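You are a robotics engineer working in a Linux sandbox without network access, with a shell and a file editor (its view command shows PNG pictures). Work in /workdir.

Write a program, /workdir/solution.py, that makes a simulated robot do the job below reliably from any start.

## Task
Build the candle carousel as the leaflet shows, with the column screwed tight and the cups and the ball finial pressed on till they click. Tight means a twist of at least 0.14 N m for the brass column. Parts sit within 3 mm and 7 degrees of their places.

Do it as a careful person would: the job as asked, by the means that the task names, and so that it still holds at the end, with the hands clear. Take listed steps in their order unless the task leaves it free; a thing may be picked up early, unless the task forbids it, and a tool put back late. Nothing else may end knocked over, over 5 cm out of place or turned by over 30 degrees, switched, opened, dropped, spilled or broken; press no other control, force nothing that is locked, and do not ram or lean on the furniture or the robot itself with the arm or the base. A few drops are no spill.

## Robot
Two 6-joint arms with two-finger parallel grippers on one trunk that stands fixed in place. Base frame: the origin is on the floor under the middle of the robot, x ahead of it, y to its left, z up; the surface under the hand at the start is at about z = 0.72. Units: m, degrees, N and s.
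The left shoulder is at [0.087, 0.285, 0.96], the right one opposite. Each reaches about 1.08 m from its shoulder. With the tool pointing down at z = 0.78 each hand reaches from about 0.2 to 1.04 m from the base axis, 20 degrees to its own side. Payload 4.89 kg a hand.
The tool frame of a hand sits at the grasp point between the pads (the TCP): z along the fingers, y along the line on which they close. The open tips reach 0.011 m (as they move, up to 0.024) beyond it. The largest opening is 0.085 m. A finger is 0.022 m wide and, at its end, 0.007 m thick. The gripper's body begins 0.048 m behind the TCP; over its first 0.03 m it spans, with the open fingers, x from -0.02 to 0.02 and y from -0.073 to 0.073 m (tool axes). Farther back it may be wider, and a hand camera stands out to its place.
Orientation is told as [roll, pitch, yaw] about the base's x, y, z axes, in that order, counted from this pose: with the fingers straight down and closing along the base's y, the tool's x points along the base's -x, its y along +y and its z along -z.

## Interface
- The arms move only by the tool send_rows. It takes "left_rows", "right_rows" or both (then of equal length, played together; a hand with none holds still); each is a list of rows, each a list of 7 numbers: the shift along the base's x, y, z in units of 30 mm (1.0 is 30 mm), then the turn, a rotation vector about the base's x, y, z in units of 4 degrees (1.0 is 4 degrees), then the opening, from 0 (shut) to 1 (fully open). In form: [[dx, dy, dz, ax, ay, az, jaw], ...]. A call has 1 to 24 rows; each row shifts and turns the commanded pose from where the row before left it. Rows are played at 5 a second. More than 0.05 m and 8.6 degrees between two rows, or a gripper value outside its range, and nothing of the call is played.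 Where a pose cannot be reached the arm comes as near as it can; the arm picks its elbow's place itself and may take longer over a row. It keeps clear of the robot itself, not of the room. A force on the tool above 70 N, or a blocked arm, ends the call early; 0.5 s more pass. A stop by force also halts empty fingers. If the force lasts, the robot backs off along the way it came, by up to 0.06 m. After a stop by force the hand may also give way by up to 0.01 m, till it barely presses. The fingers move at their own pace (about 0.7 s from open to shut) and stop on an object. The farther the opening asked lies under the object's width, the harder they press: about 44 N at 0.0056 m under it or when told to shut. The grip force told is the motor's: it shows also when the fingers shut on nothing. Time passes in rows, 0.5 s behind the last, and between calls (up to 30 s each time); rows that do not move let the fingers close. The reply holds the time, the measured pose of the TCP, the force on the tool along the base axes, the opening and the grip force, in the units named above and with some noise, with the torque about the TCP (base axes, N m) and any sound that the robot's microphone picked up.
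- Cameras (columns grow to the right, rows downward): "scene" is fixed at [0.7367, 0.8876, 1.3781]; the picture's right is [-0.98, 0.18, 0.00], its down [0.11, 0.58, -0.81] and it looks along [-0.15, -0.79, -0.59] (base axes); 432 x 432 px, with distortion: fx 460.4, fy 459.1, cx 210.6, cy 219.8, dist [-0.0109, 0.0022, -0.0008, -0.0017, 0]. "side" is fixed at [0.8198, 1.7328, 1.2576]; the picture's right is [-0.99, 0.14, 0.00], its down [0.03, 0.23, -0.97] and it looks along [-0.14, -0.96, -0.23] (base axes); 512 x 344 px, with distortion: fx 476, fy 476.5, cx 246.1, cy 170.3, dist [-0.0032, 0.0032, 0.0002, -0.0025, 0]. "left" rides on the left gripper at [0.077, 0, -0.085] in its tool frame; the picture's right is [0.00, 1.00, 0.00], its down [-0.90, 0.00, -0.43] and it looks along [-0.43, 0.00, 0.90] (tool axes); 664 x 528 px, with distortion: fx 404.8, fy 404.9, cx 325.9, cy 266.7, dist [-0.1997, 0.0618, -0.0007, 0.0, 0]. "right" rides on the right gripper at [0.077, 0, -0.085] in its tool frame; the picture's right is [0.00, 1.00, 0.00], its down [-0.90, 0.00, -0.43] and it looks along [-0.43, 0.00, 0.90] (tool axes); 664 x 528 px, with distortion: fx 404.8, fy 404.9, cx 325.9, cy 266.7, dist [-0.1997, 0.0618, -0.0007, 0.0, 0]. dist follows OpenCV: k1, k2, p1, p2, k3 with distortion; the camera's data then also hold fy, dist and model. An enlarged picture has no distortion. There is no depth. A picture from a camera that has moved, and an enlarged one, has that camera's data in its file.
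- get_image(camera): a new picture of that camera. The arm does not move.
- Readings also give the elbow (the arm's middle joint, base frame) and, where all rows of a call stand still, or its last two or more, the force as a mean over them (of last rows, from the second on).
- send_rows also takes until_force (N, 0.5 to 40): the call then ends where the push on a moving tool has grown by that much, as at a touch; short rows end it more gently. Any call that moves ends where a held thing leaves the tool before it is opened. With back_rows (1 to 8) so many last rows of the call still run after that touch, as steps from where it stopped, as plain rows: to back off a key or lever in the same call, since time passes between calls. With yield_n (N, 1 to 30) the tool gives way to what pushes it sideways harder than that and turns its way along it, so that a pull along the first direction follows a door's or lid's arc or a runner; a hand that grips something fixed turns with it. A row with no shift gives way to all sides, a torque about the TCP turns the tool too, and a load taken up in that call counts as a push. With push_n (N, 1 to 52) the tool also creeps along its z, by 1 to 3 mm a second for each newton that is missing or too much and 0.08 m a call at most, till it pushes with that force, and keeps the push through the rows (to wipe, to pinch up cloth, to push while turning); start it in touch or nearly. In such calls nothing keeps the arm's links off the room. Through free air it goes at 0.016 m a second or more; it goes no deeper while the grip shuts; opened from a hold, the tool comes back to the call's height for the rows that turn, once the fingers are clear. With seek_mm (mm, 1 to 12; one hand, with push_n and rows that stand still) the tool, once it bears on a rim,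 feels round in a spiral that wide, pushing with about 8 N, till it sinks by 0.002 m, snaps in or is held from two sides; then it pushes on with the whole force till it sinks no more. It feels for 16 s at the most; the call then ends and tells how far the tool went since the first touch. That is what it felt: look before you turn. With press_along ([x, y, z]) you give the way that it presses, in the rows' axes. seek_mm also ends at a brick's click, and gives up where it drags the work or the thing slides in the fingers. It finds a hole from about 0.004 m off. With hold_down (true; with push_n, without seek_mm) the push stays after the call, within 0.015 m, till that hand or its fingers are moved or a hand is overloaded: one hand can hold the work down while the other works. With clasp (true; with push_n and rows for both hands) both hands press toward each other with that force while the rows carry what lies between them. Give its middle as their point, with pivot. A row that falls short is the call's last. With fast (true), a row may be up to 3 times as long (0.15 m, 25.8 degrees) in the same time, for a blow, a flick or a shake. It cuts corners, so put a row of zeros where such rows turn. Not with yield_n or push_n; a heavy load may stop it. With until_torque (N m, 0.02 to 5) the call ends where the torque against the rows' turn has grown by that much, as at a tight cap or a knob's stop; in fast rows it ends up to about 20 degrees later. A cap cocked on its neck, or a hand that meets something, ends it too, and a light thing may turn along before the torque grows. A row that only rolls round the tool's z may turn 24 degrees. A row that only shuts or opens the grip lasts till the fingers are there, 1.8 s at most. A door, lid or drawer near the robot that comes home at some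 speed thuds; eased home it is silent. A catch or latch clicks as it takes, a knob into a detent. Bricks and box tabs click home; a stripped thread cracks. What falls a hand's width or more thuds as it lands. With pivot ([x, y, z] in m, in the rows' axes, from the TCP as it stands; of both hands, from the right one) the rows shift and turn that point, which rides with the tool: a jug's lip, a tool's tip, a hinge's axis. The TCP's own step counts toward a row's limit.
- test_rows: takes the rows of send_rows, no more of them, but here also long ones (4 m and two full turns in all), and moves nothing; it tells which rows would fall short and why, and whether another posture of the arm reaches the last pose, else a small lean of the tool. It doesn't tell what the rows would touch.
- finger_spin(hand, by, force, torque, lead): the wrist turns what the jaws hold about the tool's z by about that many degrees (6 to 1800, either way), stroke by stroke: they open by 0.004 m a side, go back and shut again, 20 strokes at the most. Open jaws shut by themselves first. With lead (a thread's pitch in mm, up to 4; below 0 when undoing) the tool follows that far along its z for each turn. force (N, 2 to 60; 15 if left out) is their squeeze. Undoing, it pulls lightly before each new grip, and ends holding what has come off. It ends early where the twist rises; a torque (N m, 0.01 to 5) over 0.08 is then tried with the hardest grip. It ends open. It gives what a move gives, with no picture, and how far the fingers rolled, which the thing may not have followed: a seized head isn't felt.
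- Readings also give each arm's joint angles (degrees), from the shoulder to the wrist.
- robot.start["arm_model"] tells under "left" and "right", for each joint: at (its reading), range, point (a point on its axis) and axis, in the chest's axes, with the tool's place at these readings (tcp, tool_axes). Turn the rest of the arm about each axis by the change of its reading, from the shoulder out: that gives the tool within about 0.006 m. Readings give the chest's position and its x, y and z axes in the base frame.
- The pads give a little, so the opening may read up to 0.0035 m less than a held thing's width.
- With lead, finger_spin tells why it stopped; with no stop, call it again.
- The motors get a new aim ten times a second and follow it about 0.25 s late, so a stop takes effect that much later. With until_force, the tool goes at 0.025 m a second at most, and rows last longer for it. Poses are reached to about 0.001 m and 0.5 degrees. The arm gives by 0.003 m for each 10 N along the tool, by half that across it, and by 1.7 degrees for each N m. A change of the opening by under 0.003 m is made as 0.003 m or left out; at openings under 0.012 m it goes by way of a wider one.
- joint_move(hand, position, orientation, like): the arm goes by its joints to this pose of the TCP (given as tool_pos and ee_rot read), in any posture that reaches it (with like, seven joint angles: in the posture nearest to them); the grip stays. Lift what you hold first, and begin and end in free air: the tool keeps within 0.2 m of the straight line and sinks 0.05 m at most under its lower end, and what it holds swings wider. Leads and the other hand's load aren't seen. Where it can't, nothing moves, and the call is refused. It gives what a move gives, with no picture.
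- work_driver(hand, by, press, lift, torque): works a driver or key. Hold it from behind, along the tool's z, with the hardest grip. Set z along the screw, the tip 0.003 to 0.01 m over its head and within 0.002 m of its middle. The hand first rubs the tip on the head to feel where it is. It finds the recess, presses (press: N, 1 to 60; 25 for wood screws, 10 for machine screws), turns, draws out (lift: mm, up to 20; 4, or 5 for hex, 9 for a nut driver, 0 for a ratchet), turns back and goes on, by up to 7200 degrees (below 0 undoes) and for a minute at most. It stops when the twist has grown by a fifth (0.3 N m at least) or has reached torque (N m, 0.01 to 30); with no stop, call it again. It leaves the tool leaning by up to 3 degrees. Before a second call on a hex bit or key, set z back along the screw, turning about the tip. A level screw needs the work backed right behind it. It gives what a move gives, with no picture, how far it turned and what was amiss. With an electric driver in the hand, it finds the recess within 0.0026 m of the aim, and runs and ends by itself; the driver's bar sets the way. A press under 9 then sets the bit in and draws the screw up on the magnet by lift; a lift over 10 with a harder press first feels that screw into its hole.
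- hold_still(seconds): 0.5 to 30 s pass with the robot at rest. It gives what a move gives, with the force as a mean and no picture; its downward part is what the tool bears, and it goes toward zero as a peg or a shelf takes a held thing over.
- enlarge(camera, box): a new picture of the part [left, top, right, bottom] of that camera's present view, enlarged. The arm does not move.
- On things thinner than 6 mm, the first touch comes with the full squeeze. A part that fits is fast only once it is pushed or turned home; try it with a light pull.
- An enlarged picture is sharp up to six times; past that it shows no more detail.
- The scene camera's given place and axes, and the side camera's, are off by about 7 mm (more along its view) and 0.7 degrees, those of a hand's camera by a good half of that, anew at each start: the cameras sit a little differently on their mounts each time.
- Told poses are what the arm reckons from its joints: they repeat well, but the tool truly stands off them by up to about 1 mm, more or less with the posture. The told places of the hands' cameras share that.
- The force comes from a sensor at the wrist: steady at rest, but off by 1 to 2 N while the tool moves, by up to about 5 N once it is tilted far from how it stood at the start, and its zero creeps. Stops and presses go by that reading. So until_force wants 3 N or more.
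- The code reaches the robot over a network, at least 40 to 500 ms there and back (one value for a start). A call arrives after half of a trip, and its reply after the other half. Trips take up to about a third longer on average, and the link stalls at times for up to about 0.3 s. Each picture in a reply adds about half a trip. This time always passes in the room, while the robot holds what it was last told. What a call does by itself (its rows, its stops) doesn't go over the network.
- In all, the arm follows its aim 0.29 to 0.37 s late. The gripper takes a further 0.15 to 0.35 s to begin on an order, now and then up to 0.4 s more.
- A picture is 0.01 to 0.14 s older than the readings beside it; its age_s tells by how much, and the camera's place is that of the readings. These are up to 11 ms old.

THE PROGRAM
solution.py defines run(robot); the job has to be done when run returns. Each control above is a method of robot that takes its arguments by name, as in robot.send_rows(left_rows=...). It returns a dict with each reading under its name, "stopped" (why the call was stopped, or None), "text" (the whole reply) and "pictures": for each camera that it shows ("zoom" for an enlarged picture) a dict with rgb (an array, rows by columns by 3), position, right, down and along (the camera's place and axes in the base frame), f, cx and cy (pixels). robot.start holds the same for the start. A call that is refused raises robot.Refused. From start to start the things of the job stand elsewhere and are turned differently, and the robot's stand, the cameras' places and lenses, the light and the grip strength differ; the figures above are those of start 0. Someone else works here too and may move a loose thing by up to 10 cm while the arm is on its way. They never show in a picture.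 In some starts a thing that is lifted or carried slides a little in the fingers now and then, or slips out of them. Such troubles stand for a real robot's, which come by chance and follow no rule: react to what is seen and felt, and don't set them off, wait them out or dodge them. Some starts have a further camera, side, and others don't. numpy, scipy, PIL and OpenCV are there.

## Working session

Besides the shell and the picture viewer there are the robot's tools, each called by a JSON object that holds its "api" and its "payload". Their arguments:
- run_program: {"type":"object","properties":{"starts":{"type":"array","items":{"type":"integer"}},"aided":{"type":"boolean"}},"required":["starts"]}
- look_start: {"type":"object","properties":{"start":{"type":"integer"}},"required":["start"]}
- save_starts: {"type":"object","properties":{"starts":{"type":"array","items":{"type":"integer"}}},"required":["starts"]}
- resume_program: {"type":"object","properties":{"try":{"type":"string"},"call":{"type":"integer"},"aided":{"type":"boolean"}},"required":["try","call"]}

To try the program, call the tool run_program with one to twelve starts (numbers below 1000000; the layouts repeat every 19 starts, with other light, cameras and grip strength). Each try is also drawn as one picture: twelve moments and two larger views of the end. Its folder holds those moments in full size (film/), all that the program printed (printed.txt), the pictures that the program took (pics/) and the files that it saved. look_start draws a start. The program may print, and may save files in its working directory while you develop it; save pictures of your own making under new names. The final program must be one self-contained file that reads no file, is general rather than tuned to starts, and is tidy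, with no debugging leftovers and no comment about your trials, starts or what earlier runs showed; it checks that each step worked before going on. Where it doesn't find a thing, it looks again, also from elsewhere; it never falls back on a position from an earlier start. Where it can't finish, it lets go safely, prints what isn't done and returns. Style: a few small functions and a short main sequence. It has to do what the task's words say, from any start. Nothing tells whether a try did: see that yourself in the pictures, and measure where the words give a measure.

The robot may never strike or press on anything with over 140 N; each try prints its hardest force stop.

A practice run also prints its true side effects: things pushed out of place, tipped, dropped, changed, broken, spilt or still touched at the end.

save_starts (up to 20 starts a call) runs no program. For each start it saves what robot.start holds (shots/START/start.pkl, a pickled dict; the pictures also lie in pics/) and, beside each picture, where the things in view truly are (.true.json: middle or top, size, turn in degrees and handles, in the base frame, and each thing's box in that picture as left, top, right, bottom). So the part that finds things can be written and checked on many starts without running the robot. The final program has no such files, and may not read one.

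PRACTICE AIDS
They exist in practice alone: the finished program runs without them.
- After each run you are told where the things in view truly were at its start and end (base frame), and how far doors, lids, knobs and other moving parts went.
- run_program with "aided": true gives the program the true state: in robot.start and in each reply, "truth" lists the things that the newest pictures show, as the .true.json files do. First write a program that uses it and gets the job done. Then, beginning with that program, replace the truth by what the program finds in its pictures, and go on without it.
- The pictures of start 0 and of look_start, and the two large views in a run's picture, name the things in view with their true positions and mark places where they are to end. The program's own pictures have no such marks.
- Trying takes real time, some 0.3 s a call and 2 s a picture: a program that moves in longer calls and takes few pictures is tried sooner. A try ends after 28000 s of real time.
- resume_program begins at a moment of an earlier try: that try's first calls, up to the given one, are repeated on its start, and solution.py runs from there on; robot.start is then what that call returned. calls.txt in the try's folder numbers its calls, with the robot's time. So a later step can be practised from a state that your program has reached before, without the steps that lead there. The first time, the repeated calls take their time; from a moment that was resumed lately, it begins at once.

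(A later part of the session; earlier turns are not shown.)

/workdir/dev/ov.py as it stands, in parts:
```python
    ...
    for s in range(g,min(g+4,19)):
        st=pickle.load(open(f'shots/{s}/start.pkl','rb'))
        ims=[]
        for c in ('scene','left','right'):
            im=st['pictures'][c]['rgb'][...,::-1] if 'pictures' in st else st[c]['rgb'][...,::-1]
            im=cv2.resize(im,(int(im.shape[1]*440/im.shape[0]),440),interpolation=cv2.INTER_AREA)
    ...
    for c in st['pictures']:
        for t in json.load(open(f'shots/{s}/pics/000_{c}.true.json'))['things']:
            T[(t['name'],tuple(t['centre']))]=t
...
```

View /workdir/v/ov0.jpg

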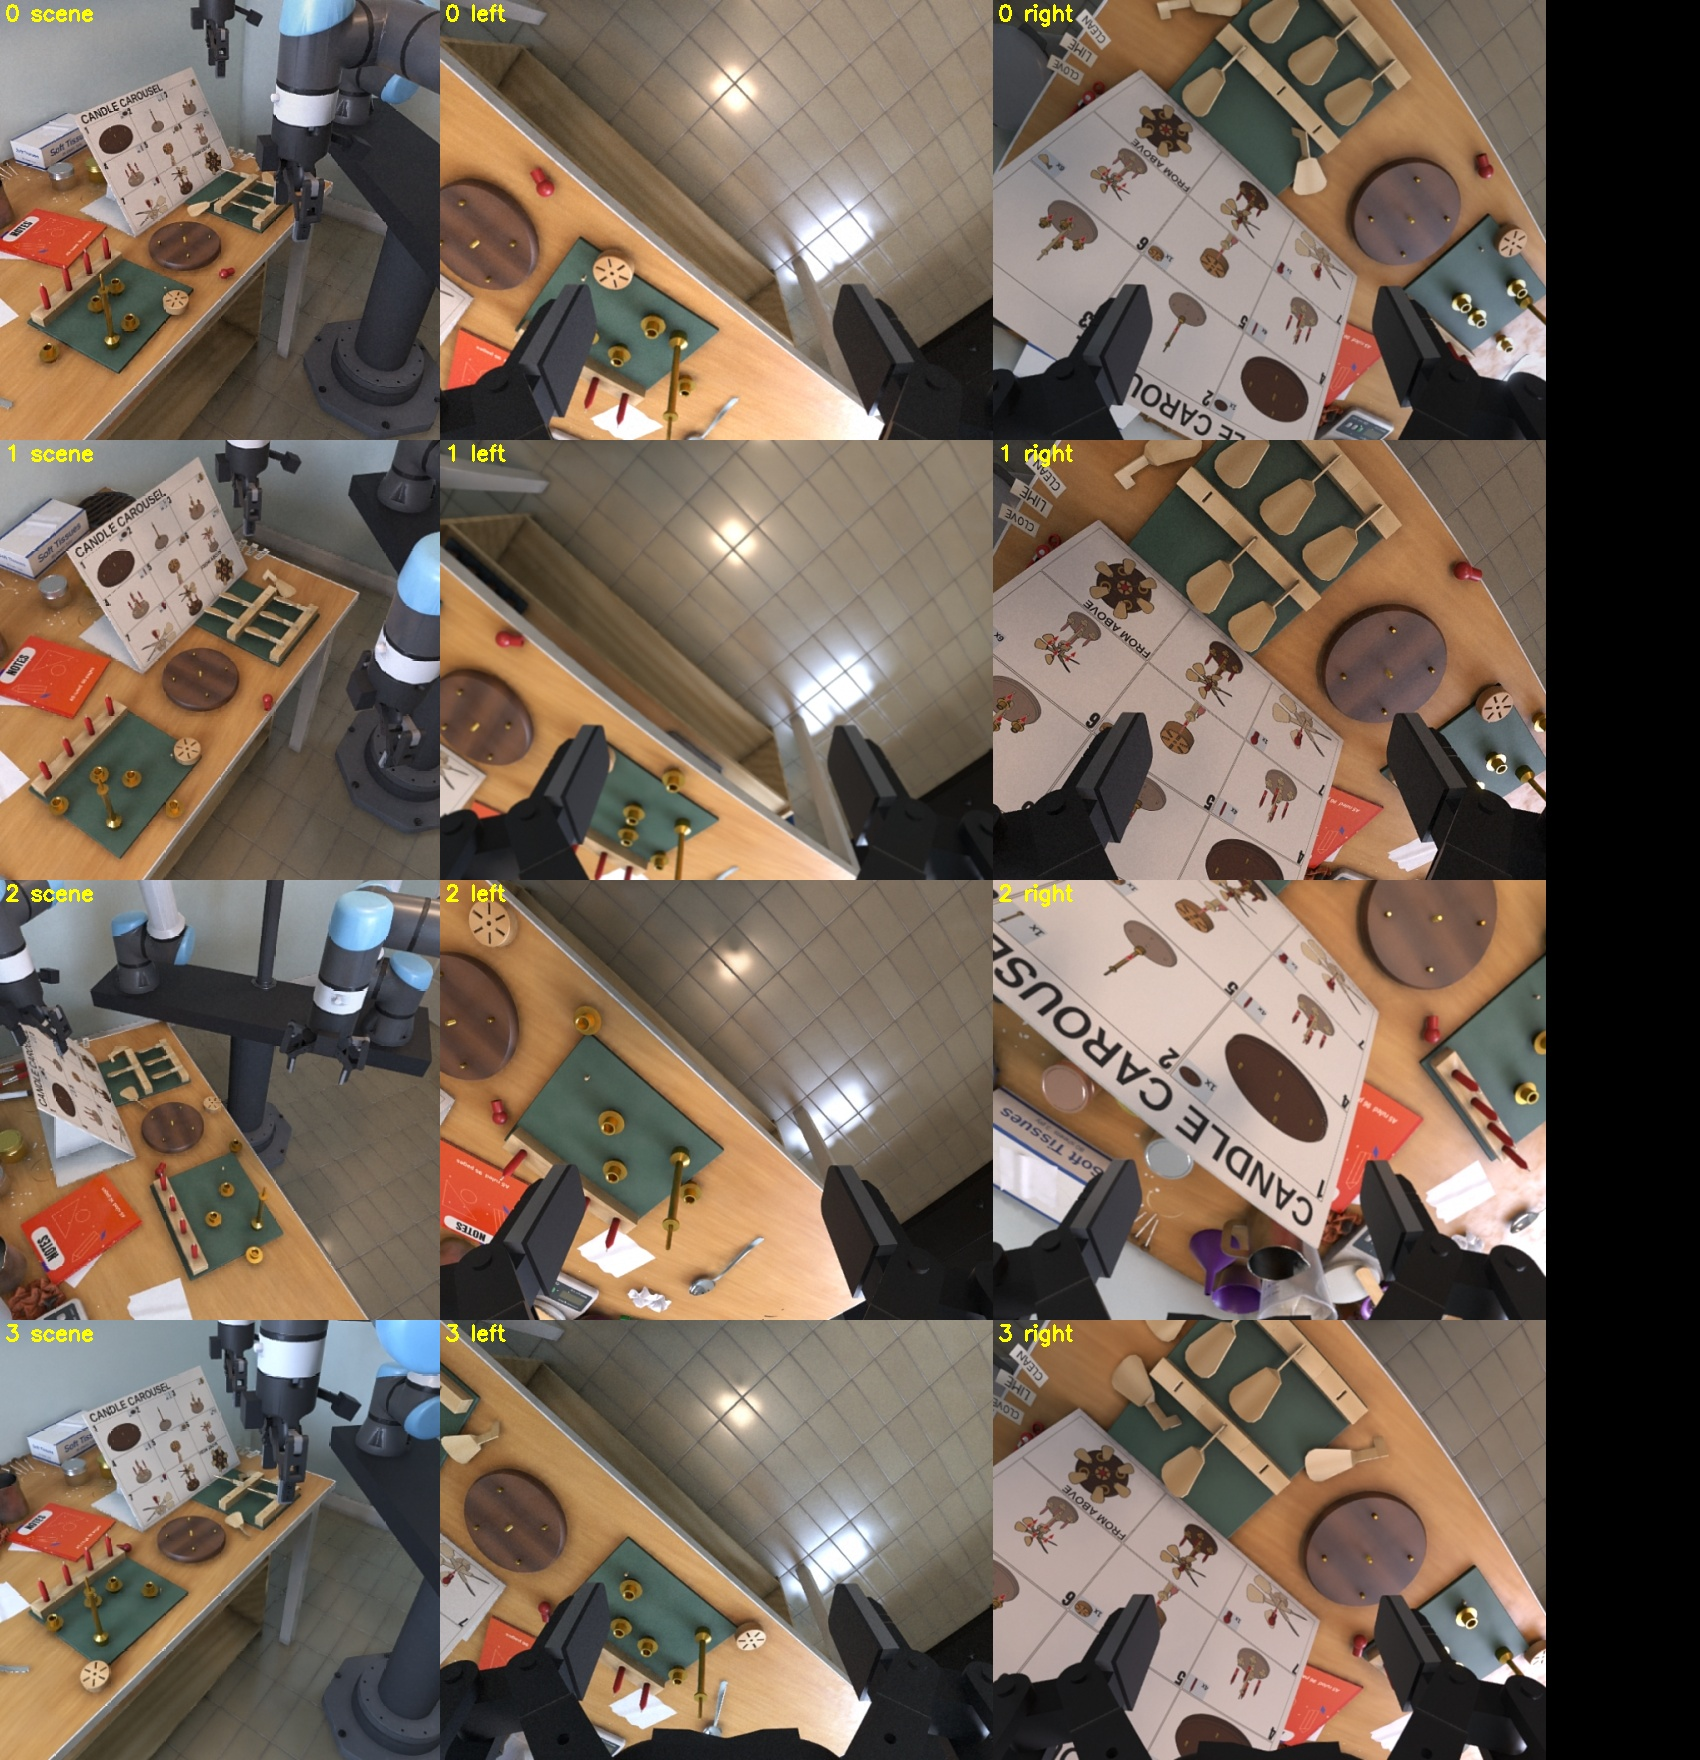

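View /workdir/v/ov4.jpg

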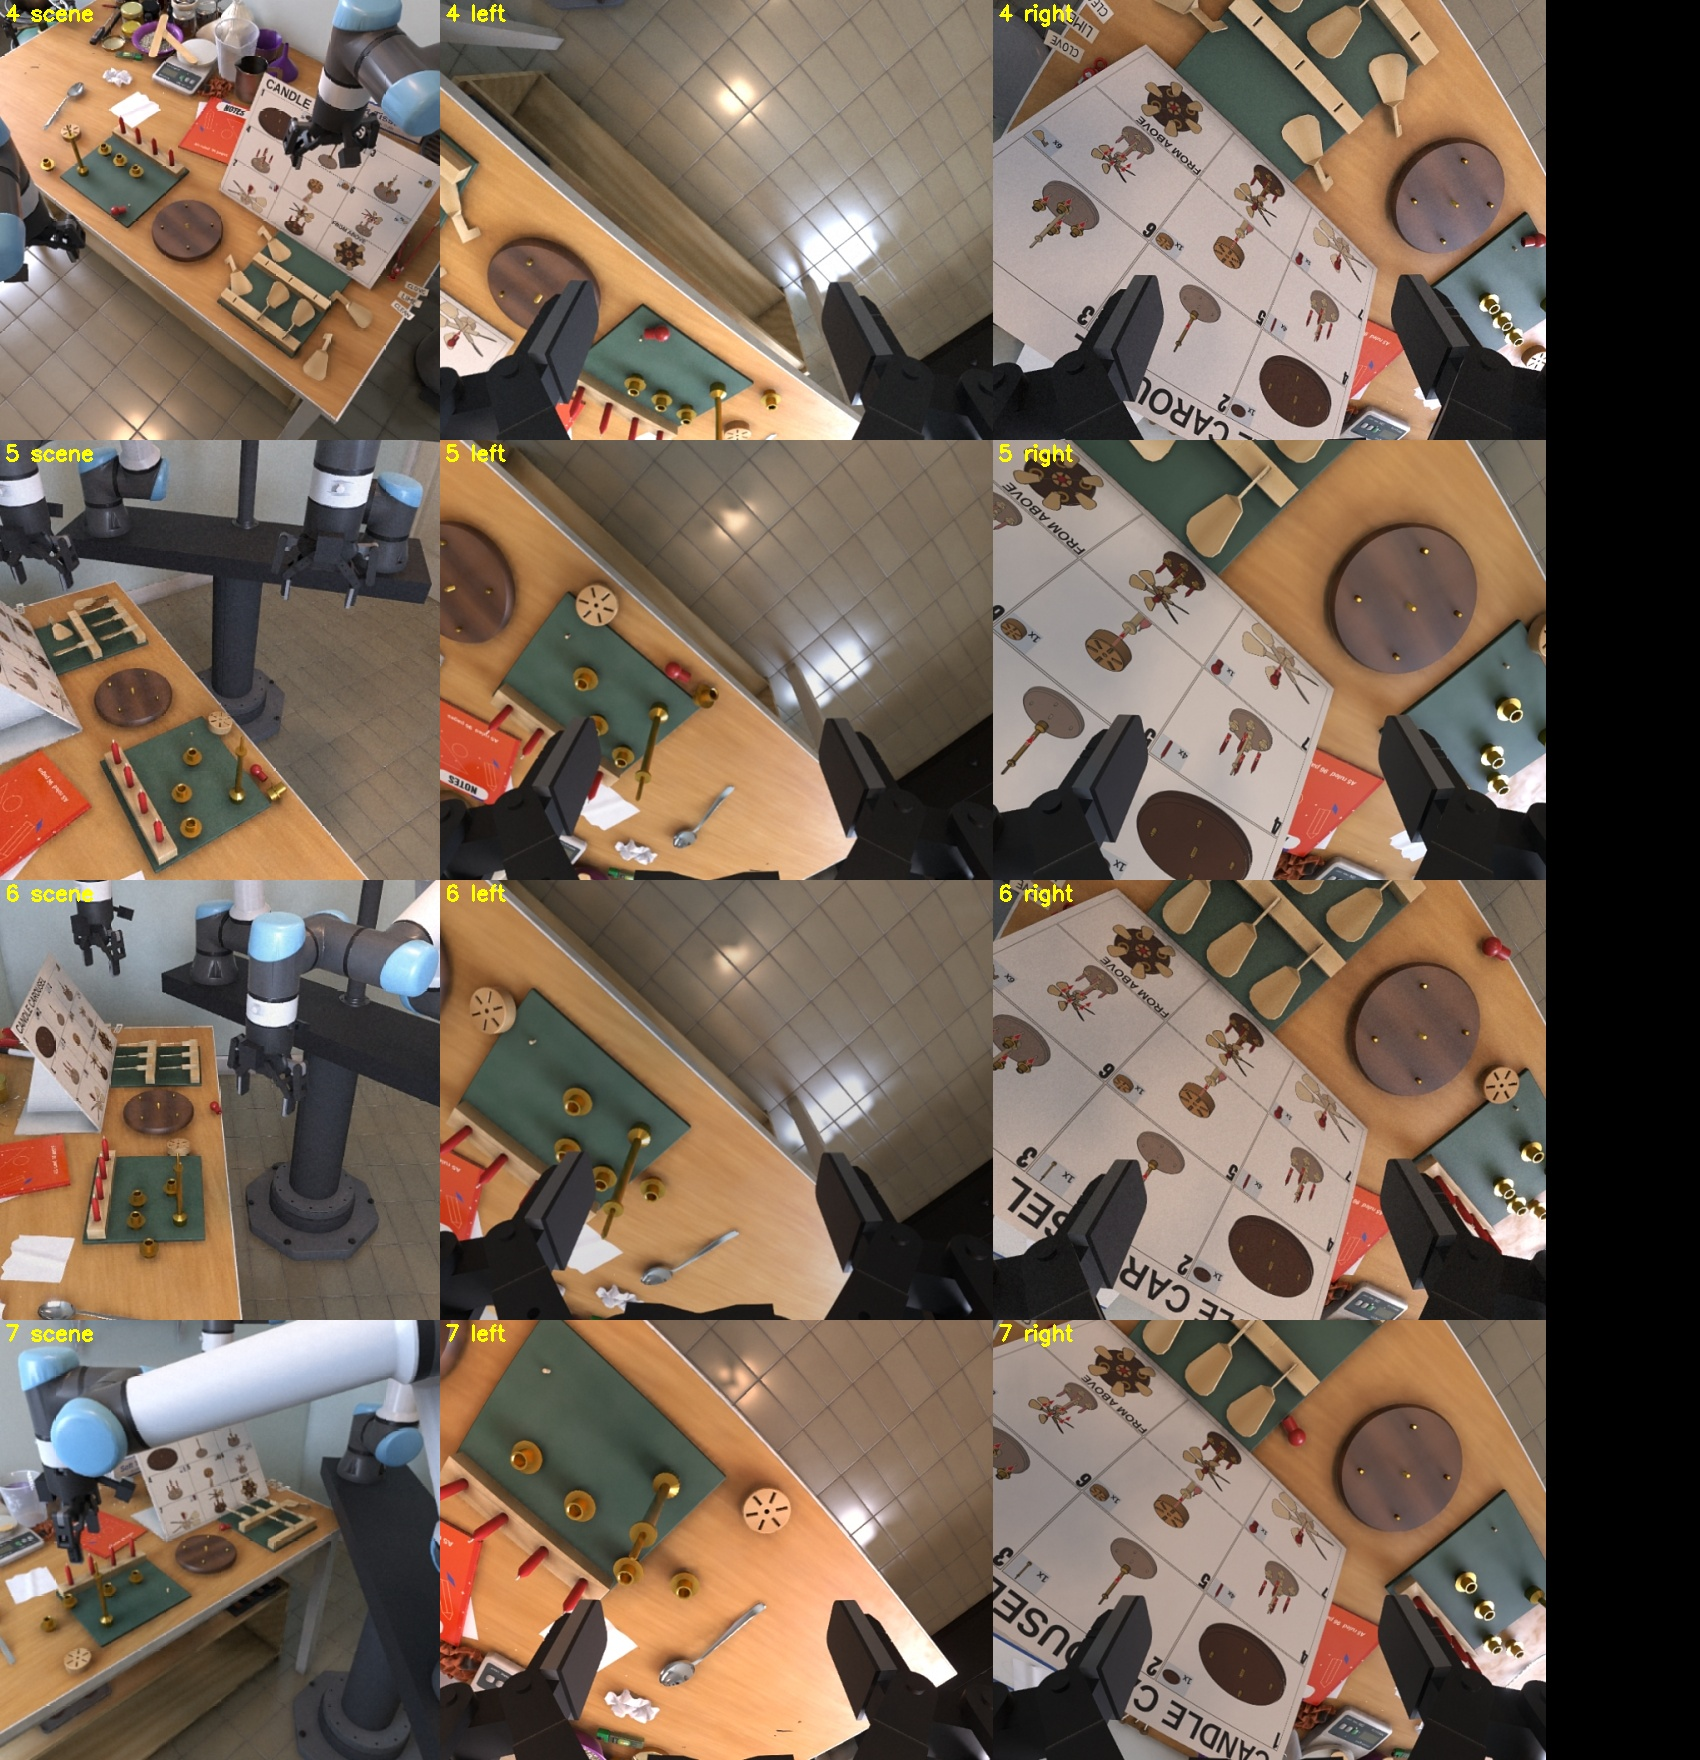

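```bash
cd /workdir; cat > dev/ov2.py <<'E'
import pickle,cv2,numpy as np,json
rows=[]
for g in range(8,19,2):
    ims=[]
    for s in (g,g+1):
        s=min(s,18)
        st=pickle.load(open(f'shots/{s}/start.pkl','rb'))
        for c in ('scene','left','right'):
            im=st['pictures'][c]['rgb'][...,::-1]
            im=cv2.resize(im,(int(im.shape[1]*280/im.shape[0]),280),interpolation=cv2.INTER_AREA)
            cv2.putText(im,f'{s} {c}',(5,20),0,.7,(0,255,255),2)
            ims.append(im)
    rows.append(np.hstack(ims))
cv2.imwrite(f'v/ovb.jpg',np.vstack(rows))
for s in range(19):
    st=pickle.load(open(f'shots/{s}/start.pkl','rb'))
    T={}
    for c in st['pictures']:
        for t in json.load(open(f'shots/{s}/pics/000_{c}.true.json'))['things']:
            T[(t['name'],tuple(t['centre']))]=t
    b=[t for t in T.values() if t['name']=='carousel base'][0]
    print(s,'base',b['centre'],b['yaw'],end=' | ')
    a=np.radians(45);R=np.array([[np.cos(a),np.sin(a)],[-np.sin(a),np.cos(a)]])
    for k in sorted(T): 
        t=T[k]
        if t['name']=='chime candle' or t is b: continue
        if t['name']=='fan vane' and t['tilt']==3: continue
        p=R@(np.array(t['centre'][:2])-b['centre'][:2])
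        print(t['name'].split()[-1],f"({p[0]*1000:.0f},{p[1]*1000:.0f},{t['centre'][2]*1000-720:.0f}) t{t['tilt']}",end='; ')
    print()
E
python3 dev/ov2.py
```

```text
0 base [0.65, 0.071, 0.737] -134.0 | column (296,70,92) t0; cup (197,-18,23) t0; cup (253,-14,23) t0; cup (377,-2,15) t0; hub (156,101,17) t0; vane (-382,-10,7) t34; vane (-156,-54,11) t37; 
1 base [0.71, 0.053, 0.737] 139.0 | column (344,65,92) t0; cup (265,37,23) t0; cup (293,-15,23) t0; cup (378,-34,23) t0; hub (161,84,17) t0; vane (-356,-16,7) t34; 
2 base [0.573, -0.078, 0.737] -135.0 | column (333,60,92) t0; cup (233,38,23) t0; cup (283,-20,23) t0; cup (386,23,15) t0; hub (-24,127,9) t0; vane (-351,-43,11) t37; vane (-143,-57,11) t32; 
3 base [0.643, -0.148, 0.737] -135.0 | column (333,59,92) t0; cup (227,-21,23) t0; cup (283,-21,23) t0; cup (365,-35,23) t0; hub (392,110,13) t11; vane (-358,52,7) t34; vane (-321,-48,11) t37; vane (-115,59,9) t51; 
4 base [0.681, 0.132, 0.737] -137.0 | column (308,38,92) t0; cup (202,-41,23) t0; cup (258,-42,23) t0; cup (315,-42,23) t0; hub (433,-32,9) t0; vane (-395,53,7) t34; vane (-391,-70,11) t37; vane (-158,23,11) t32; vane (-173,-93,11) t32; 
5 base [0.686, -0.096, 0.737] -141.0 | column (316,53,92) t0; cup (210,25,23) t0; cup (266,-27,23) t0; cup (328,-44,23) t0; hub (159,115,14) t11; vane (-398,47,7) t34; vane (-317,-71,11) t32; 
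6 base [0.622, -0.084, 0.737] -129.0 | column (352,49,92) t0; cup (274,33,23) t0; cup (303,-31,23) t0; cup (359,-30,23) t0; hub (138,46,13) t11; 
7 base [0.54, -0.034, 0.737] -137.0 | column (325,56,92) t0; cup (202,-23,23) t0; cup (276,-24,23) t0; cup (360,-47,23) t0; hub (417,107,9) t0; vane (-395,-16,7) t34; 
8 base [0.669, -0.101, 0.737] -136.0 | column (315,42,92) t0; cup (212,-41,23) t0; cup (268,-39,23) t0; cup (388,-70,15) t0; hub (407,63,9) t0; vane (-407,14,7) t34; vane (-253,-85,15) t34; 
9 base [0.593, 0.018, 0.737] 32.0 | column (351,57,92) t0; cup (293,41,23) t0; cup (245,-23,23) t0; cup (379,4,23) t0; hub (156,-13,17) t0; vane (-330,91,7) t40; vane (-368,-28,7) t34; 
10 base [0.608, -0.13, 0.737] -136.0 | column (345,72,92) t0; cup (239,-8,23) t0; cup (300,16,23) t0; cup (397,53,15) t0; hub (-8,141,9) t0; vane (-314,49,11) t37; vane (-384,-53,7) t34; 
11 base [0.7, -0.032, 0.737] 45.0 | column (311,68,92) t0; cup (204,-12,23) t0; cup (261,-12,23) t0; cup (317,-20,23) t0; hub (399,93,9) t0; vane (-413,11,7) t34; vane (-404,-52,7) t34; vane (-149,67,11) t32; vane (-165,-45,11) t37; 
12 base [0.677, 0.012, 0.737] 136.0 | column (346,70,92) t0; cup (260,34,23) t0; cup (299,-36,23) t0; cup (408,-19,16) t62; hub (435,88,9) t0; vane (-17,122,7) t34; 
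13 base [0.637, -0.162, 0.737] -131.0 | column (347,64,92) t0; cup (246,-25,23) t0; cup (297,-16,23) t0; cup (353,-15,23) t0; hub (336,135,9) t0; vane (-349,37,7) t34; 
14 base [0.626, 0.073, 0.737] -130.0 | column (339,41,92) t0; cup (262,-8,23) t0; cup (291,-65,23) t0; cup (344,-39,23) t0; hub (443,-42,9) t0; vane (-366,-7,7) t34; 
15 base [0.573, -0.078, 0.737] -135.0 | column (333,60,92) t0; cup (227,-19,23) t0; cup (283,-20,23) t0; cup (364,9,23) t0; hub (257,86,17) t0; vane (-400,18,7) t34; vane (-313,-59,11) t36; vane (-146,-55,11) t37; 
16 base [0.815, -0.011, 0.737] -97.0 | column (197,289,92) t0; cup (179,158,23) t0; cup (218,197,23) t0; cup (258,237,23) t0; hub (269,325,9) t0; vane (-301,-243,7) t34; 
17 base [0.679, -0.047, 0.737] -136.0 | column (336,63,92) t0; cup (230,-16,23) t0; cup (286,-16,23) t0; cup (387,-21,15) t0; hub (375,142,9) t0; vane (-369,71,7) t34; vane (-112,115,11) t37; 
18 base [0.663, -0.033, 0.737] -133.0 | column (330,40,92) t0; cup (226,-44,23) t0; cup (284,-68,23) t0; cup (337,-40,23) t0; hub (449,-66,9) t0; vane (-356,82,7) t34; 
```

View /workdir/v/ovb.jpg

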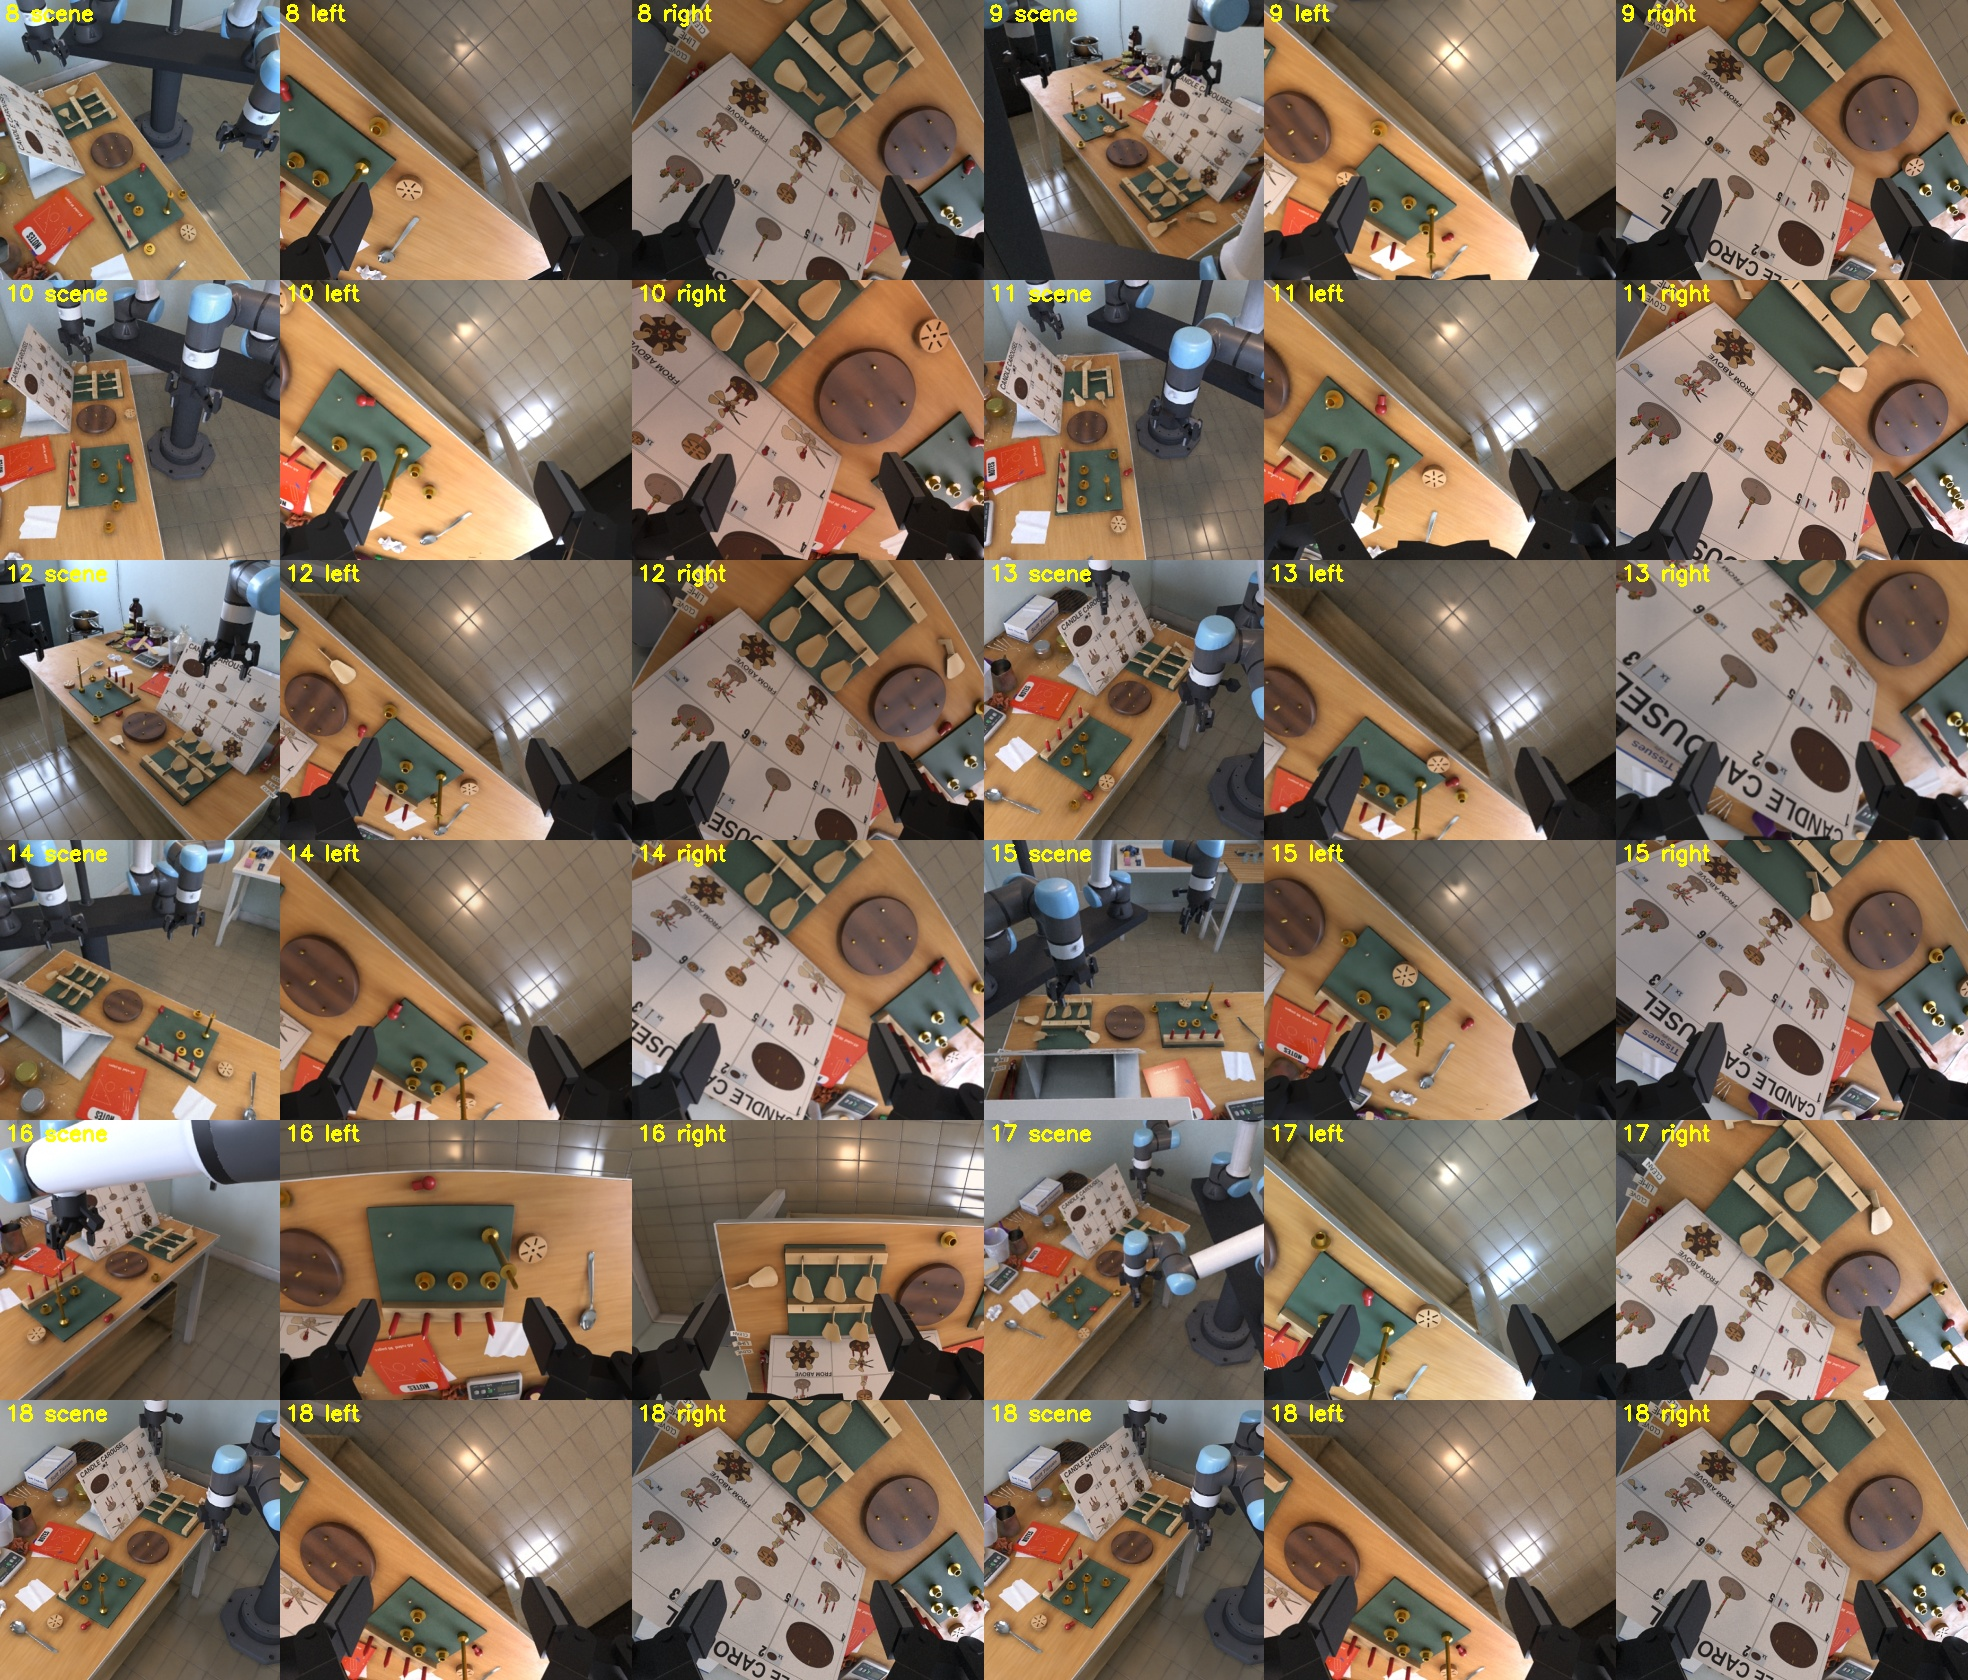

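```bash
cd /workdir; cat > dev/lib0.py <<'E'
import numpy as np, cv2, pickle, time, os
from scipy.spatial.transform import Rotation as Rot
R0=np.diag([-1.,1,-1])
def rotm(rpy): return Rot.from_euler('xyz',rpy,degrees=True).as_matrix()@R0
def Rz(a): return Rot.from_euler('z',a,degrees=True).as_matrix()
class H:
    def __init__(s,robot): s.r=robot; s.last=robot.start; s.jaw={'left':1.,'right':1.}
    def pose(s,h): return np.array(s.last[h+'_tool_pos']),rotm(s.last[h+'_ee_rot'])
    def go(s,h,p=None,R=None,jaw=None,step=0.045,ang=8,**kw):
        p0,Ra=s.pose(h)
        p=p0 if p is None else np.array(p,float); R=Ra if R is None else R
        if jaw is not None: s.jaw[h]=jaw
        rv=Rot.from_matrix(R@Ra.T).as_rotvec(degrees=True); d=p-p0
        n=int(max(1,np.ceil(np.linalg.norm(d)/step),np.ceil(np.linalg.norm(rv)/ang)))
        row=list(d/n/.03)+list(rv/n/4)+[s.jaw[h]]
        while n>0:
            k=min(n,24); n-=k
            s.last=s.r.send_rows(**{h+'_rows':[row]*k},**kw)
            if s.last['stopped']: print('stopped',s.last['stopped']); break
        return s.last
def save(name,pic):
    cv2.imwrite(name+'.png',pic['rgb'][...,::-1]); pickle.dump(pic,open(name+'.pkl','wb'))
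E
cat dev/lib0.py > solution.py; cat >> solution.py <<'E'
def run(robot):
    h=H(robot)
    print(os.getcwd(), os.listdir('.'), os.cpu_count())
    t=time.time()
    r=robot.enlarge(camera='scene',box=[70,60,240,230]); print(r['text'],r.keys(), {k:v for k,v in r['pictures']['zoom'].items() if k!='rgb'}, r['pictures']['zoom']['rgb'].shape,time.time()-t)
    save('leaf_scene',r['pictures']['zoom'])
    r=h.go('right',[0.55,-0.13,1.06],Rz(-45)@R0); print(r['text'],r.get('pictures',{}).keys(),time.time()-t)
    R=Rz(-45)@Rot.from_euler('y',-35,degrees=True).as_matrix()@R0
    r=h.go('right',[0.52,-0.10,1.0],R); print(r['text'],time.time()-t)
    r=robot.get_image(camera='right'); save('leaf0',r['pictures']['right']); print(r['text'],time.time()-t)
    for i,b in enumerate([[100,0,332,180],[332,0,564,180],[100,170,332,350],[332,170,564,350]]):
        r=robot.enlarge(camera='right',box=b); save(f'leafz{i}',r['pictures']['zoom']); print({k:v for k,v in r['pictures']['zoom'].items() if k!='rgb'}, r['pictures']['zoom']['rgb'].shape,time.time()-t)
    print(r.get('truth'))
E
```

```text
(no output)
```

{"api": "run_program", "payload": {"starts": [0], "aided": true}}

```text
start 0: the program ran to its end; ended at 6 s after 8 calls; force stops 0; side effects: none; picture: runs/002_start0/film.png
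truly, at the start (base frame, m): carousel base middle [0.65, 0.071, 0.737], turned -134.0 degrees; chime candle middle [0.927, 0.238, 0.771], turned -130.0 degrees; chime candle middle [0.891, 0.196, 0.771], turned -130.0 degrees; chime candle middle [0.855, 0.153, 0.771], turned -130.0 degrees; chime candle middle [0.818, 0.11, 0.771], turned -130.0 degrees; fan hub middle [0.689, 0.253, 0.737], turned -55.0 degrees; fan vane middle [0.481, -0.019, 0.752], turned -45.0 degrees; fan vane middle [0.438, -0.063, 0.752], turned -45.0 degrees; fan vane middle [0.394, -0.107, 0.752], turned -45.0 degrees; fan vane middle [0.578, -0.078, 0.731], turned 11.0 degrees; fan vane middle [0.387, -0.206, 0.727], turned 98.0 degrees; fan vane middle [0.473, -0.186, 0.752], turned -45.0 degrees; brass column middle [0.81, 0.33, 0.812], turned -130.0 degrees; candle cup middle [0.918, 0.336, 0.735], turned 137.0 degrees; candle cup middle [0.839, 0.24, 0.743], turned -130.0 degrees; candle cup middle [0.802, 0.198, 0.743], turned -130.0 degrees
truly, at the end (base frame, m): carousel base middle [0.65, 0.071, 0.737], turned -134.0 degrees; chime candle middle [0.927, 0.238, 0.771], turned -130.0 degrees; chime candle middle [0.891, 0.196, 0.771], turned -130.0 degrees; chime candle middle [0.855, 0.153, 0.771], turned -130.0 degrees; chime candle middle [0.818, 0.11, 0.771], turned -130.0 degrees; fan hub middle [0.689, 0.253, 0.737], turned -55.0 degrees; fan vane middle [0.481, -0.019, 0.752], turned -45.0 degrees; fan vane middle [0.438, -0.063, 0.752], turned -45.0 degrees; fan vane middle [0.394, -0.107, 0.752], turned -45.0 degrees; fan vane middle [0.578, -0.078, 0.731], turned 11.0 degrees; fan vane middle [0.387, -0.206, 0.727], turned 98.0 degrees; fan vane middle [0.473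, -0.186, 0.752], turned -45.0 degrees; brass column middle [0.81, 0.33, 0.812], turned -130.0 degrees; candle cup middle [0.918, 0.336, 0.735], turned 137.0 degrees; candle cup middle [0.839, 0.24, 0.743], turned -130.0 degrees; candle cup middle [0.802, 0.198, 0.743], turned -130.0 degrees
right': array([0.7078, 0.7064, 0.0012]), 'down': array([ 0.3479, -0.3501,  0.8697]), 'along': array([ 0.6148, -0.6152, -0.4935]), 'f': 1062.6, 'cx': -16.2, 'cy': 280.7, 'age_s': 0.017} (524, 664, 3) 9.722091436386108
[{'name': 'carousel base', 'centre': [0.65, 0.071, 0.737], 'size': [0.164, 0.164, 0.034], 'yaw': -134.0, 'tilt': 0, 'foot_top_z': [0.72, 0.754]}, {'name': 'chime candle', 'centre': [0.927, 0.238, 0.771], 'size': [0.012, 0.012, 0.078], 'yaw': -130.0, 'tilt': 0, 'foot_top_z': [0.732, 0.81]}, {'name': 'chime candle', 'centre': [0.891, 0.196, 0.771], 'size': [0.012, 0.012, 0.078], 'yaw': -130.0, 'tilt': 0, 'foot_top_z': [0.732, 0.81]}, {'name': 'chime candle', 'centre': [0.855, 0.153, 0.771], 'size': [0.012, 0.012, 0.078], 'yaw': -130.0, 'tilt': 0, 'foot_top_z': [0.732, 0.81]}, {'name': 'chime candle', 'centre': [0.818, 0.11, 0.771], 'size': [0.012, 0.012, 0.078], 'yaw': -130.0, 'tilt': 0, 'foot_top_z': [0.732, 0.81]}, {'name': 'fan hub', 'centre': [0.689, 0.253, 0.737], 'size': [0.05, 0.05, 0.018], 'yaw': -55.0, 'tilt': 0, 'foot_top_z': [0.728, 0.746]}, {'name': 'fan vane', 'centre': [0.481, -0.019, 0.752], 'size': [0.095, 0.041, 0.032], 'yaw': -45.0, 'tilt': 3, 'foot_top_z': [0.734, 0.771]}, {'name': 'fan vane', 'centre': [0.438, -0.063, 0.752], 'size': [0.095, 0.041, 0.032], 'yaw': -45.0, 'tilt': 3, 'foot_top_z': [0.734, 0.771]}, {'name': 'fan vane', 'centre': [0.394, -0.107, 0.752], 'size': [0.095, 0.041, 0.032], 'yaw': -45.0, 'tilt': 3, 'foot_top_z': [0.734, 0.771]}, {'name':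 'fan vane', 'centre': [0.578, -0.078, 0.731], 'size': [0.095, 0.041, 0.032], 'yaw': 11.0, 'tilt': 37, 'foot_top_z': [0.694, 0.768]}, {'name': 'fan vane', 'centre': [0.387, -0.206, 0.727], 'size': [0.095, 0.041, 0.032], 'yaw': 98.0, 'tilt': 34, 'foot_top_z': [0.694, 0.76]}, {'name': 'fan vane', 'centre': [0.473, -0.186, 0.752], 'size': [0.095, 0.041, 0.032], 'yaw': -45.0, 'tilt': 3, 'foot_top_z': [0.734, 0.771]}, {'name': 'brass column', 'centre': [0.81, 0.33, 0.812], 'size': [0.026, 0.026, 0.168], 'yaw': -130.0, 'tilt': 0, 'foot_top_z': [0.728, 0.896]}, {'name': 'candle cup', 'centre': [0.918, 0.336, 0.735], 'size': [0.034, 0.034, 0.03], 'yaw': 137.0, 'tilt': 0, 'foot_top_z': [0.72, 0.75]}, {'name': 'candle cup', 'centre': [0.839, 0.24, 0.743], 'size': [0.034, 0.034, 0.03], 'yaw': -130.0, 'tilt': 0, 'foot_top_z': [0.728, 0.758]}, {'name': 'candle cup', 'centre': [0.802, 0.198, 0.743], 'size': [0.034, 0.034, 0.03], 'yaw': -130.0, 'tilt': 0, 'foot_top_z': [0.728, 0.758]}]
```

```bash
cd /workdir; ls -R runs/002_start0; cut -c1-900 runs/002_start0/printed.txt | head -90; cat runs/002_start0/calls.txt
```

```text
runs/002_start0:
calls.txt
film
film.png
leaf0.pkl
leaf0.png
leaf_scene.pkl
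leaf_scene.png
leafz0.pkl
leafz0.png
leafz1.pkl
leafz1.png
leafz2.pkl
leafz2.png
leafz3.pkl
leafz3.png
pics
printed.txt
solution.py

runs/002_start0/film:
00_0s.png
01_0s.png
02_0s.png
03_5s.png
04_5s.png
05_5s.png
06_5s.png
07_5s.png
08_5s.png
09_6s.png
10_6s.png
11_6s.png

runs/002_start0/pics:
000_left.json
000_left.png
000_right.json
000_right.png
000_scene.json
000_scene.png
000_side.json
000_side.png
001_zoom.json
001_zoom.png
004_right.json
004_right.png
005_zoom.json
005_zoom.png
007_zoom.json
007_zoom.png
008_zoom.json
008_zoom.png
009_zoom.json
009_zoom.png
/workdir/runs/002_start0 ['.link', 'solution.py', 'printed.txt', 'pics'] 2
2.53 times; it has an f, cx and cy of its own dict_keys(['stopped', 'text', '2.53 times; it has an f, cx and cy of its own', 'truth', 'pictures']) {'position': array([0.7367, 0.8876, 1.3781]), 'right': array([-0.9836,  0.1802,  0.    ]), 'down': array([ 0.1063,  0.5802, -0.8075]), 'along': array([-0.1455, -0.7943, -0.5899]), 'f': 1165.4, 'cx': 356.4, 'cy': 405.9, 'age_s': 0.037} (432, 432, 3) 0.8328802585601807
time: 2.5
left_tool_pos: [0.5287, 0.3771, 1.0107]
left_ee_rot: [0.0, 0.1, 0.0]
left_force: [0.2, -0.2, -0.4]
left_ft_torque: [0.02, 0.03, 0.01]
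left_width: 0.0851
left_gripper_force: 0.0
left_joint angles: [-11.3, -2.4, 0.0, 112.0, 109.6, 90.0, -11.3]
left_elbow: [0.0441, 0.41, 1.385]
right_tool_pos: [0.5505, -0.1305, 1.06]
right_ee_rot: [0.0, 0.0, -44.9]
right_force: [-0.7, 0.3, 0.1]
right_ft_torque: [-0.06, -0.11, 0.0]
right_width: 0.0851
right_gripper_force: 0.1
right_joint angles: [17.0, 9.4, 0.0, 92.0, 101.4, 90.0, 61.9]
right_elbow: [0.1238, -0.393, 1.379]
right joints allow a turn about the tool's z of: [110.0, -230.0]
chest position: [-0.0, 0.0, 0.96]
chest axes: [[1.0, 0.0, 0.0], [0.0, 1.0, 0.0], [0.0, 0.0, 1.0]] dict_keys([]) 3.11999249458313
time: 4.4
left_tool_pos: [0.5287, 0.3772, 1.0106]
left_ee_rot: [0.0, 0.1, 0.0]
left_force: [0.4, 0.3, -0.2]
left_ft_torque: [-0.04, 0.06, 0.0]
left_width: 0.0851
left_gripper_force: 0.0
left_joint angles: [-11.3, -2.4, 0.0, 112.0, 109.6, 90.0, -11.3]
left_elbow: [0.0441, 0.41, 1.385]
right_tool_pos: [0.5203, -0.0996, 0.9998]
right_ee_rot: [0.1, -35.0, -45.2]
right_force: [-0.5, -0.3, -1.1]
right_ft_torque: [-0.04, -0.11, 0.05]
right_width: 0.0851
right_gripper_force: 0.1
right_joint angles: [35.1, 12.7, 0.0, 106.0, 125.7, 124.4, 78.1]
right_elbow: [0.133, -0.36, 1.375]
right joints allow a turn about the tool's z of: [90.0, -250.0]
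chest position: [-0.0, 0.0001, 0.96]
chest axes: [[1.0, 0.0, -0.0001], [0.0, 1.0, -0.0001], [0.0001, 0.0001, 1.0]] 4.707805633544922
taken 6.0274388790130615
{'position': array([ 0.4403, -0.0227,  1.0241]), 'right': array([0.7078, 0.7064, 0.0012]), 'down': array([ 0.3477, -0.3499,  0.8698]), 'along': array([ 0.6149, -0.6152, -0.4933]), 'f': 958.3, 'cx': 633.9, 'cy': 730.4, 'age_s': 0.036} (524, 664, 3) 6.921767234802246
{'position': array([ 0.4403, -0.0227,  1.0241]), 'right': array([0.7078, 0.7064, 0.0012]), 'down': array([ 0.3479, -0.3501,  0.8697]), 'along': array([ 0.6149, -0.6151, -0.4935]), 'f': 952.0, 'cx': -1.2, 'cy': 729.0, 'age_s': 0.025} (524, 664, 3) 8.00364899635315
{'position': array([ 0.4403, -0.0227,  1.0241]), 'right': array([0.7078, 0.7064, 0.0012]), 'down': array([ 0.3479, -0.3501,  0.8697]), 'along': array([ 0.6148, -0.6151, -0.4935]), 'f': 1074.6, 'cx': 647.6, 'cy': 280.8, 'age_s': 0.026} (524, 664, 3) 8.80690336227417
{'position': array([ 0.4403, -0.0227,  1.0241]), 'right': array([0.7078, 0.7064, 0.0012]), 'down': array([ 0.3479, -0.3501,  0.8697]), 'along': array([ 0.6148, -0.6152, -0.4935]), 'f': 1062.6, 'cx': -16.2, 'cy': 280.7, 'age_s': 0.017} (524, 664, 3) 9.722091436386108
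[{'name': 'carousel base', 'centre': [0.65, 0.071, 0.737], 'size': [0.164, 0.164, 0.034], 'yaw': -134.0, 'tilt': 0, 'foot_top_z': [0.72, 0.754]}, {'name': 'chime candle', 'centre': [0.927, 0.238, 0.771], 'size': [0.012, 0.012, 0.078], 'yaw': -130.0, 'tilt': 0, 'foot_top_z': [0.732, 0.81]}, {'name': 'chime candle', 'centre': [0.891, 0.196, 0.771], 'size': [0.012, 0.012, 0.078], 'yaw': -130.0, 'tilt': 0, 'foot_top_z': [0.732, 0.81]}, {'name': 'chime candle', 'centre': [0.855, 0.153, 0.771], 'size': [0.012, 0.012, 0.078], 'yaw': -130.0, 'tilt': 0, 'foot_top_z': [0.732, 0.81]}, {'name': 'chime candle', 'centre': [0.818, 0.11, 0.771], 'size': [0.012, 0.012, 0.078], 'yaw': -130.0, 'tilt': 0, 'foot_top_z': [0.732, 0.81]}, {'name': 'fan hub', 'centre': [0.689, 0.253, 0.737], 'size': [0.05, 0.05, 0.018], 'yaw': -55.0, 'tilt': 0, 'foot_top_z': [0.728, 0.746]}, {'name': 'fan vane', 'centre': [0.481
1 0.2 s enlarge
2 2.5 s send_rows
3 4.4 s send_rows
4 4.6 s get_image
5 5.0 s enlarge
6 5.5 s enlarge
7 5.8 s enlarge
8 6.2 s enlarge
```

View /workdir/runs/002_start0/leaf0.png

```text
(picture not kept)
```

```bash
cd /workdir; cat dev/lib0.py > solution.py; cat >> solution.py <<'E'
def proj(p,X):
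    d=np.array(X)-p['position']; z=d@p['along']; x=d@p['right']/z; y=d@p['down']/z
    r2=x*x+y*y; k=1+p['dist'][0]*r2+p['dist'][1]*r2*r2
    return np.array([p['cx']+p['f']*x*k,p['cy']+p['f']*y*k]),z
def lookat(h,hand,X,yaw,pitch,dist,name,size):
    R=Rz(yaw)@Rot.from_euler('y',pitch,degrees=True).as_matrix()@R0
    al=R@np.array([-.43,0,.903]); c=np.array(X)-al*dist; p=c-R@np.array([.077,0,-.085])
    h.go(hand,p,R)
    pic=h.r.get_image(camera=hand)['pictures'][hand]
    uv,z=proj(pic,X); w=size/z*pic['f']/2
    b=[uv[0]-w,uv[1]-w*.8,uv[0]+w,uv[1]+w*.8]
    save(name,h.r.enlarge(camera=hand,box=[int(x) for x in b])['pictures']['zoom'])
def run(robot):
    h=H(robot)
    R=Rz(-45)@Rot.from_euler('y',-35,degrees=True).as_matrix()@R0
    r=h.go('right',[0.52,-0.10,1.0],R)
    for i,(x,y) in enumerate([(525,345),(372,345),(210,345),(525,240),(372,240),(210,240),(525,138),(372,138),(210,138)]):
        save(f'panel{i}',robot.enlarge(camera='right',box=[x-82,y-60,x+82,y+60])['pictures']['zoom'])
    lookat(h,'right',[0.65,0.071,0.745],0,0,.3,'base',.2)
    lookat(h,'right',[0.65,0.071,0.745],45,-30,.3,'base2',.2)
    lookat(h,'right',[0.481,-0.019,0.752],45,-30,.3,'vane_side',.13)
    lookat(h,'right',[0.481,-0.019,0.752],-45,25,.3,'vane_top',.13)
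    lookat(h,'right',[0.387,-0.206,0.727],0,25,.3,'vane_l1',.13)
    lookat(h,'right',[0.387,-0.206,0.727],0,-25,.25,'vane_l1b',.13)
    lookat(h,'right',[0.578,-0.078,0.731],0,0,.3,'vane_l2',.13)
    lookat(h,'right',[0.54,0.17,0.73],0,0,.3,'finial',.1)
    h.go('right',[0.45,-0.25,1.05],R0)
    lookat(h,'left',[0.689,0.253,0.737],0,0,.25,'hub',.09)
    lookat(h,'left',[0.81,0.33,0.812],-20,-45,.35,'column',.26)
    lookat(h,'left',[0.81,0.33,0.87],-20,-45,.35,'column_top',.1)
    lookat(h,'left',[0.81,0.33,0.74],-20,-45,.35,'column_bot',.1)
    lookat(h,'left',[0.802,0.198,0.743],-45,-45,.35,'cup',.1)
    lookat(h,'left',[0.818,0.11,0.771],-45,-45,.35,'candle',.14)
E
```

```text
(no output)
```

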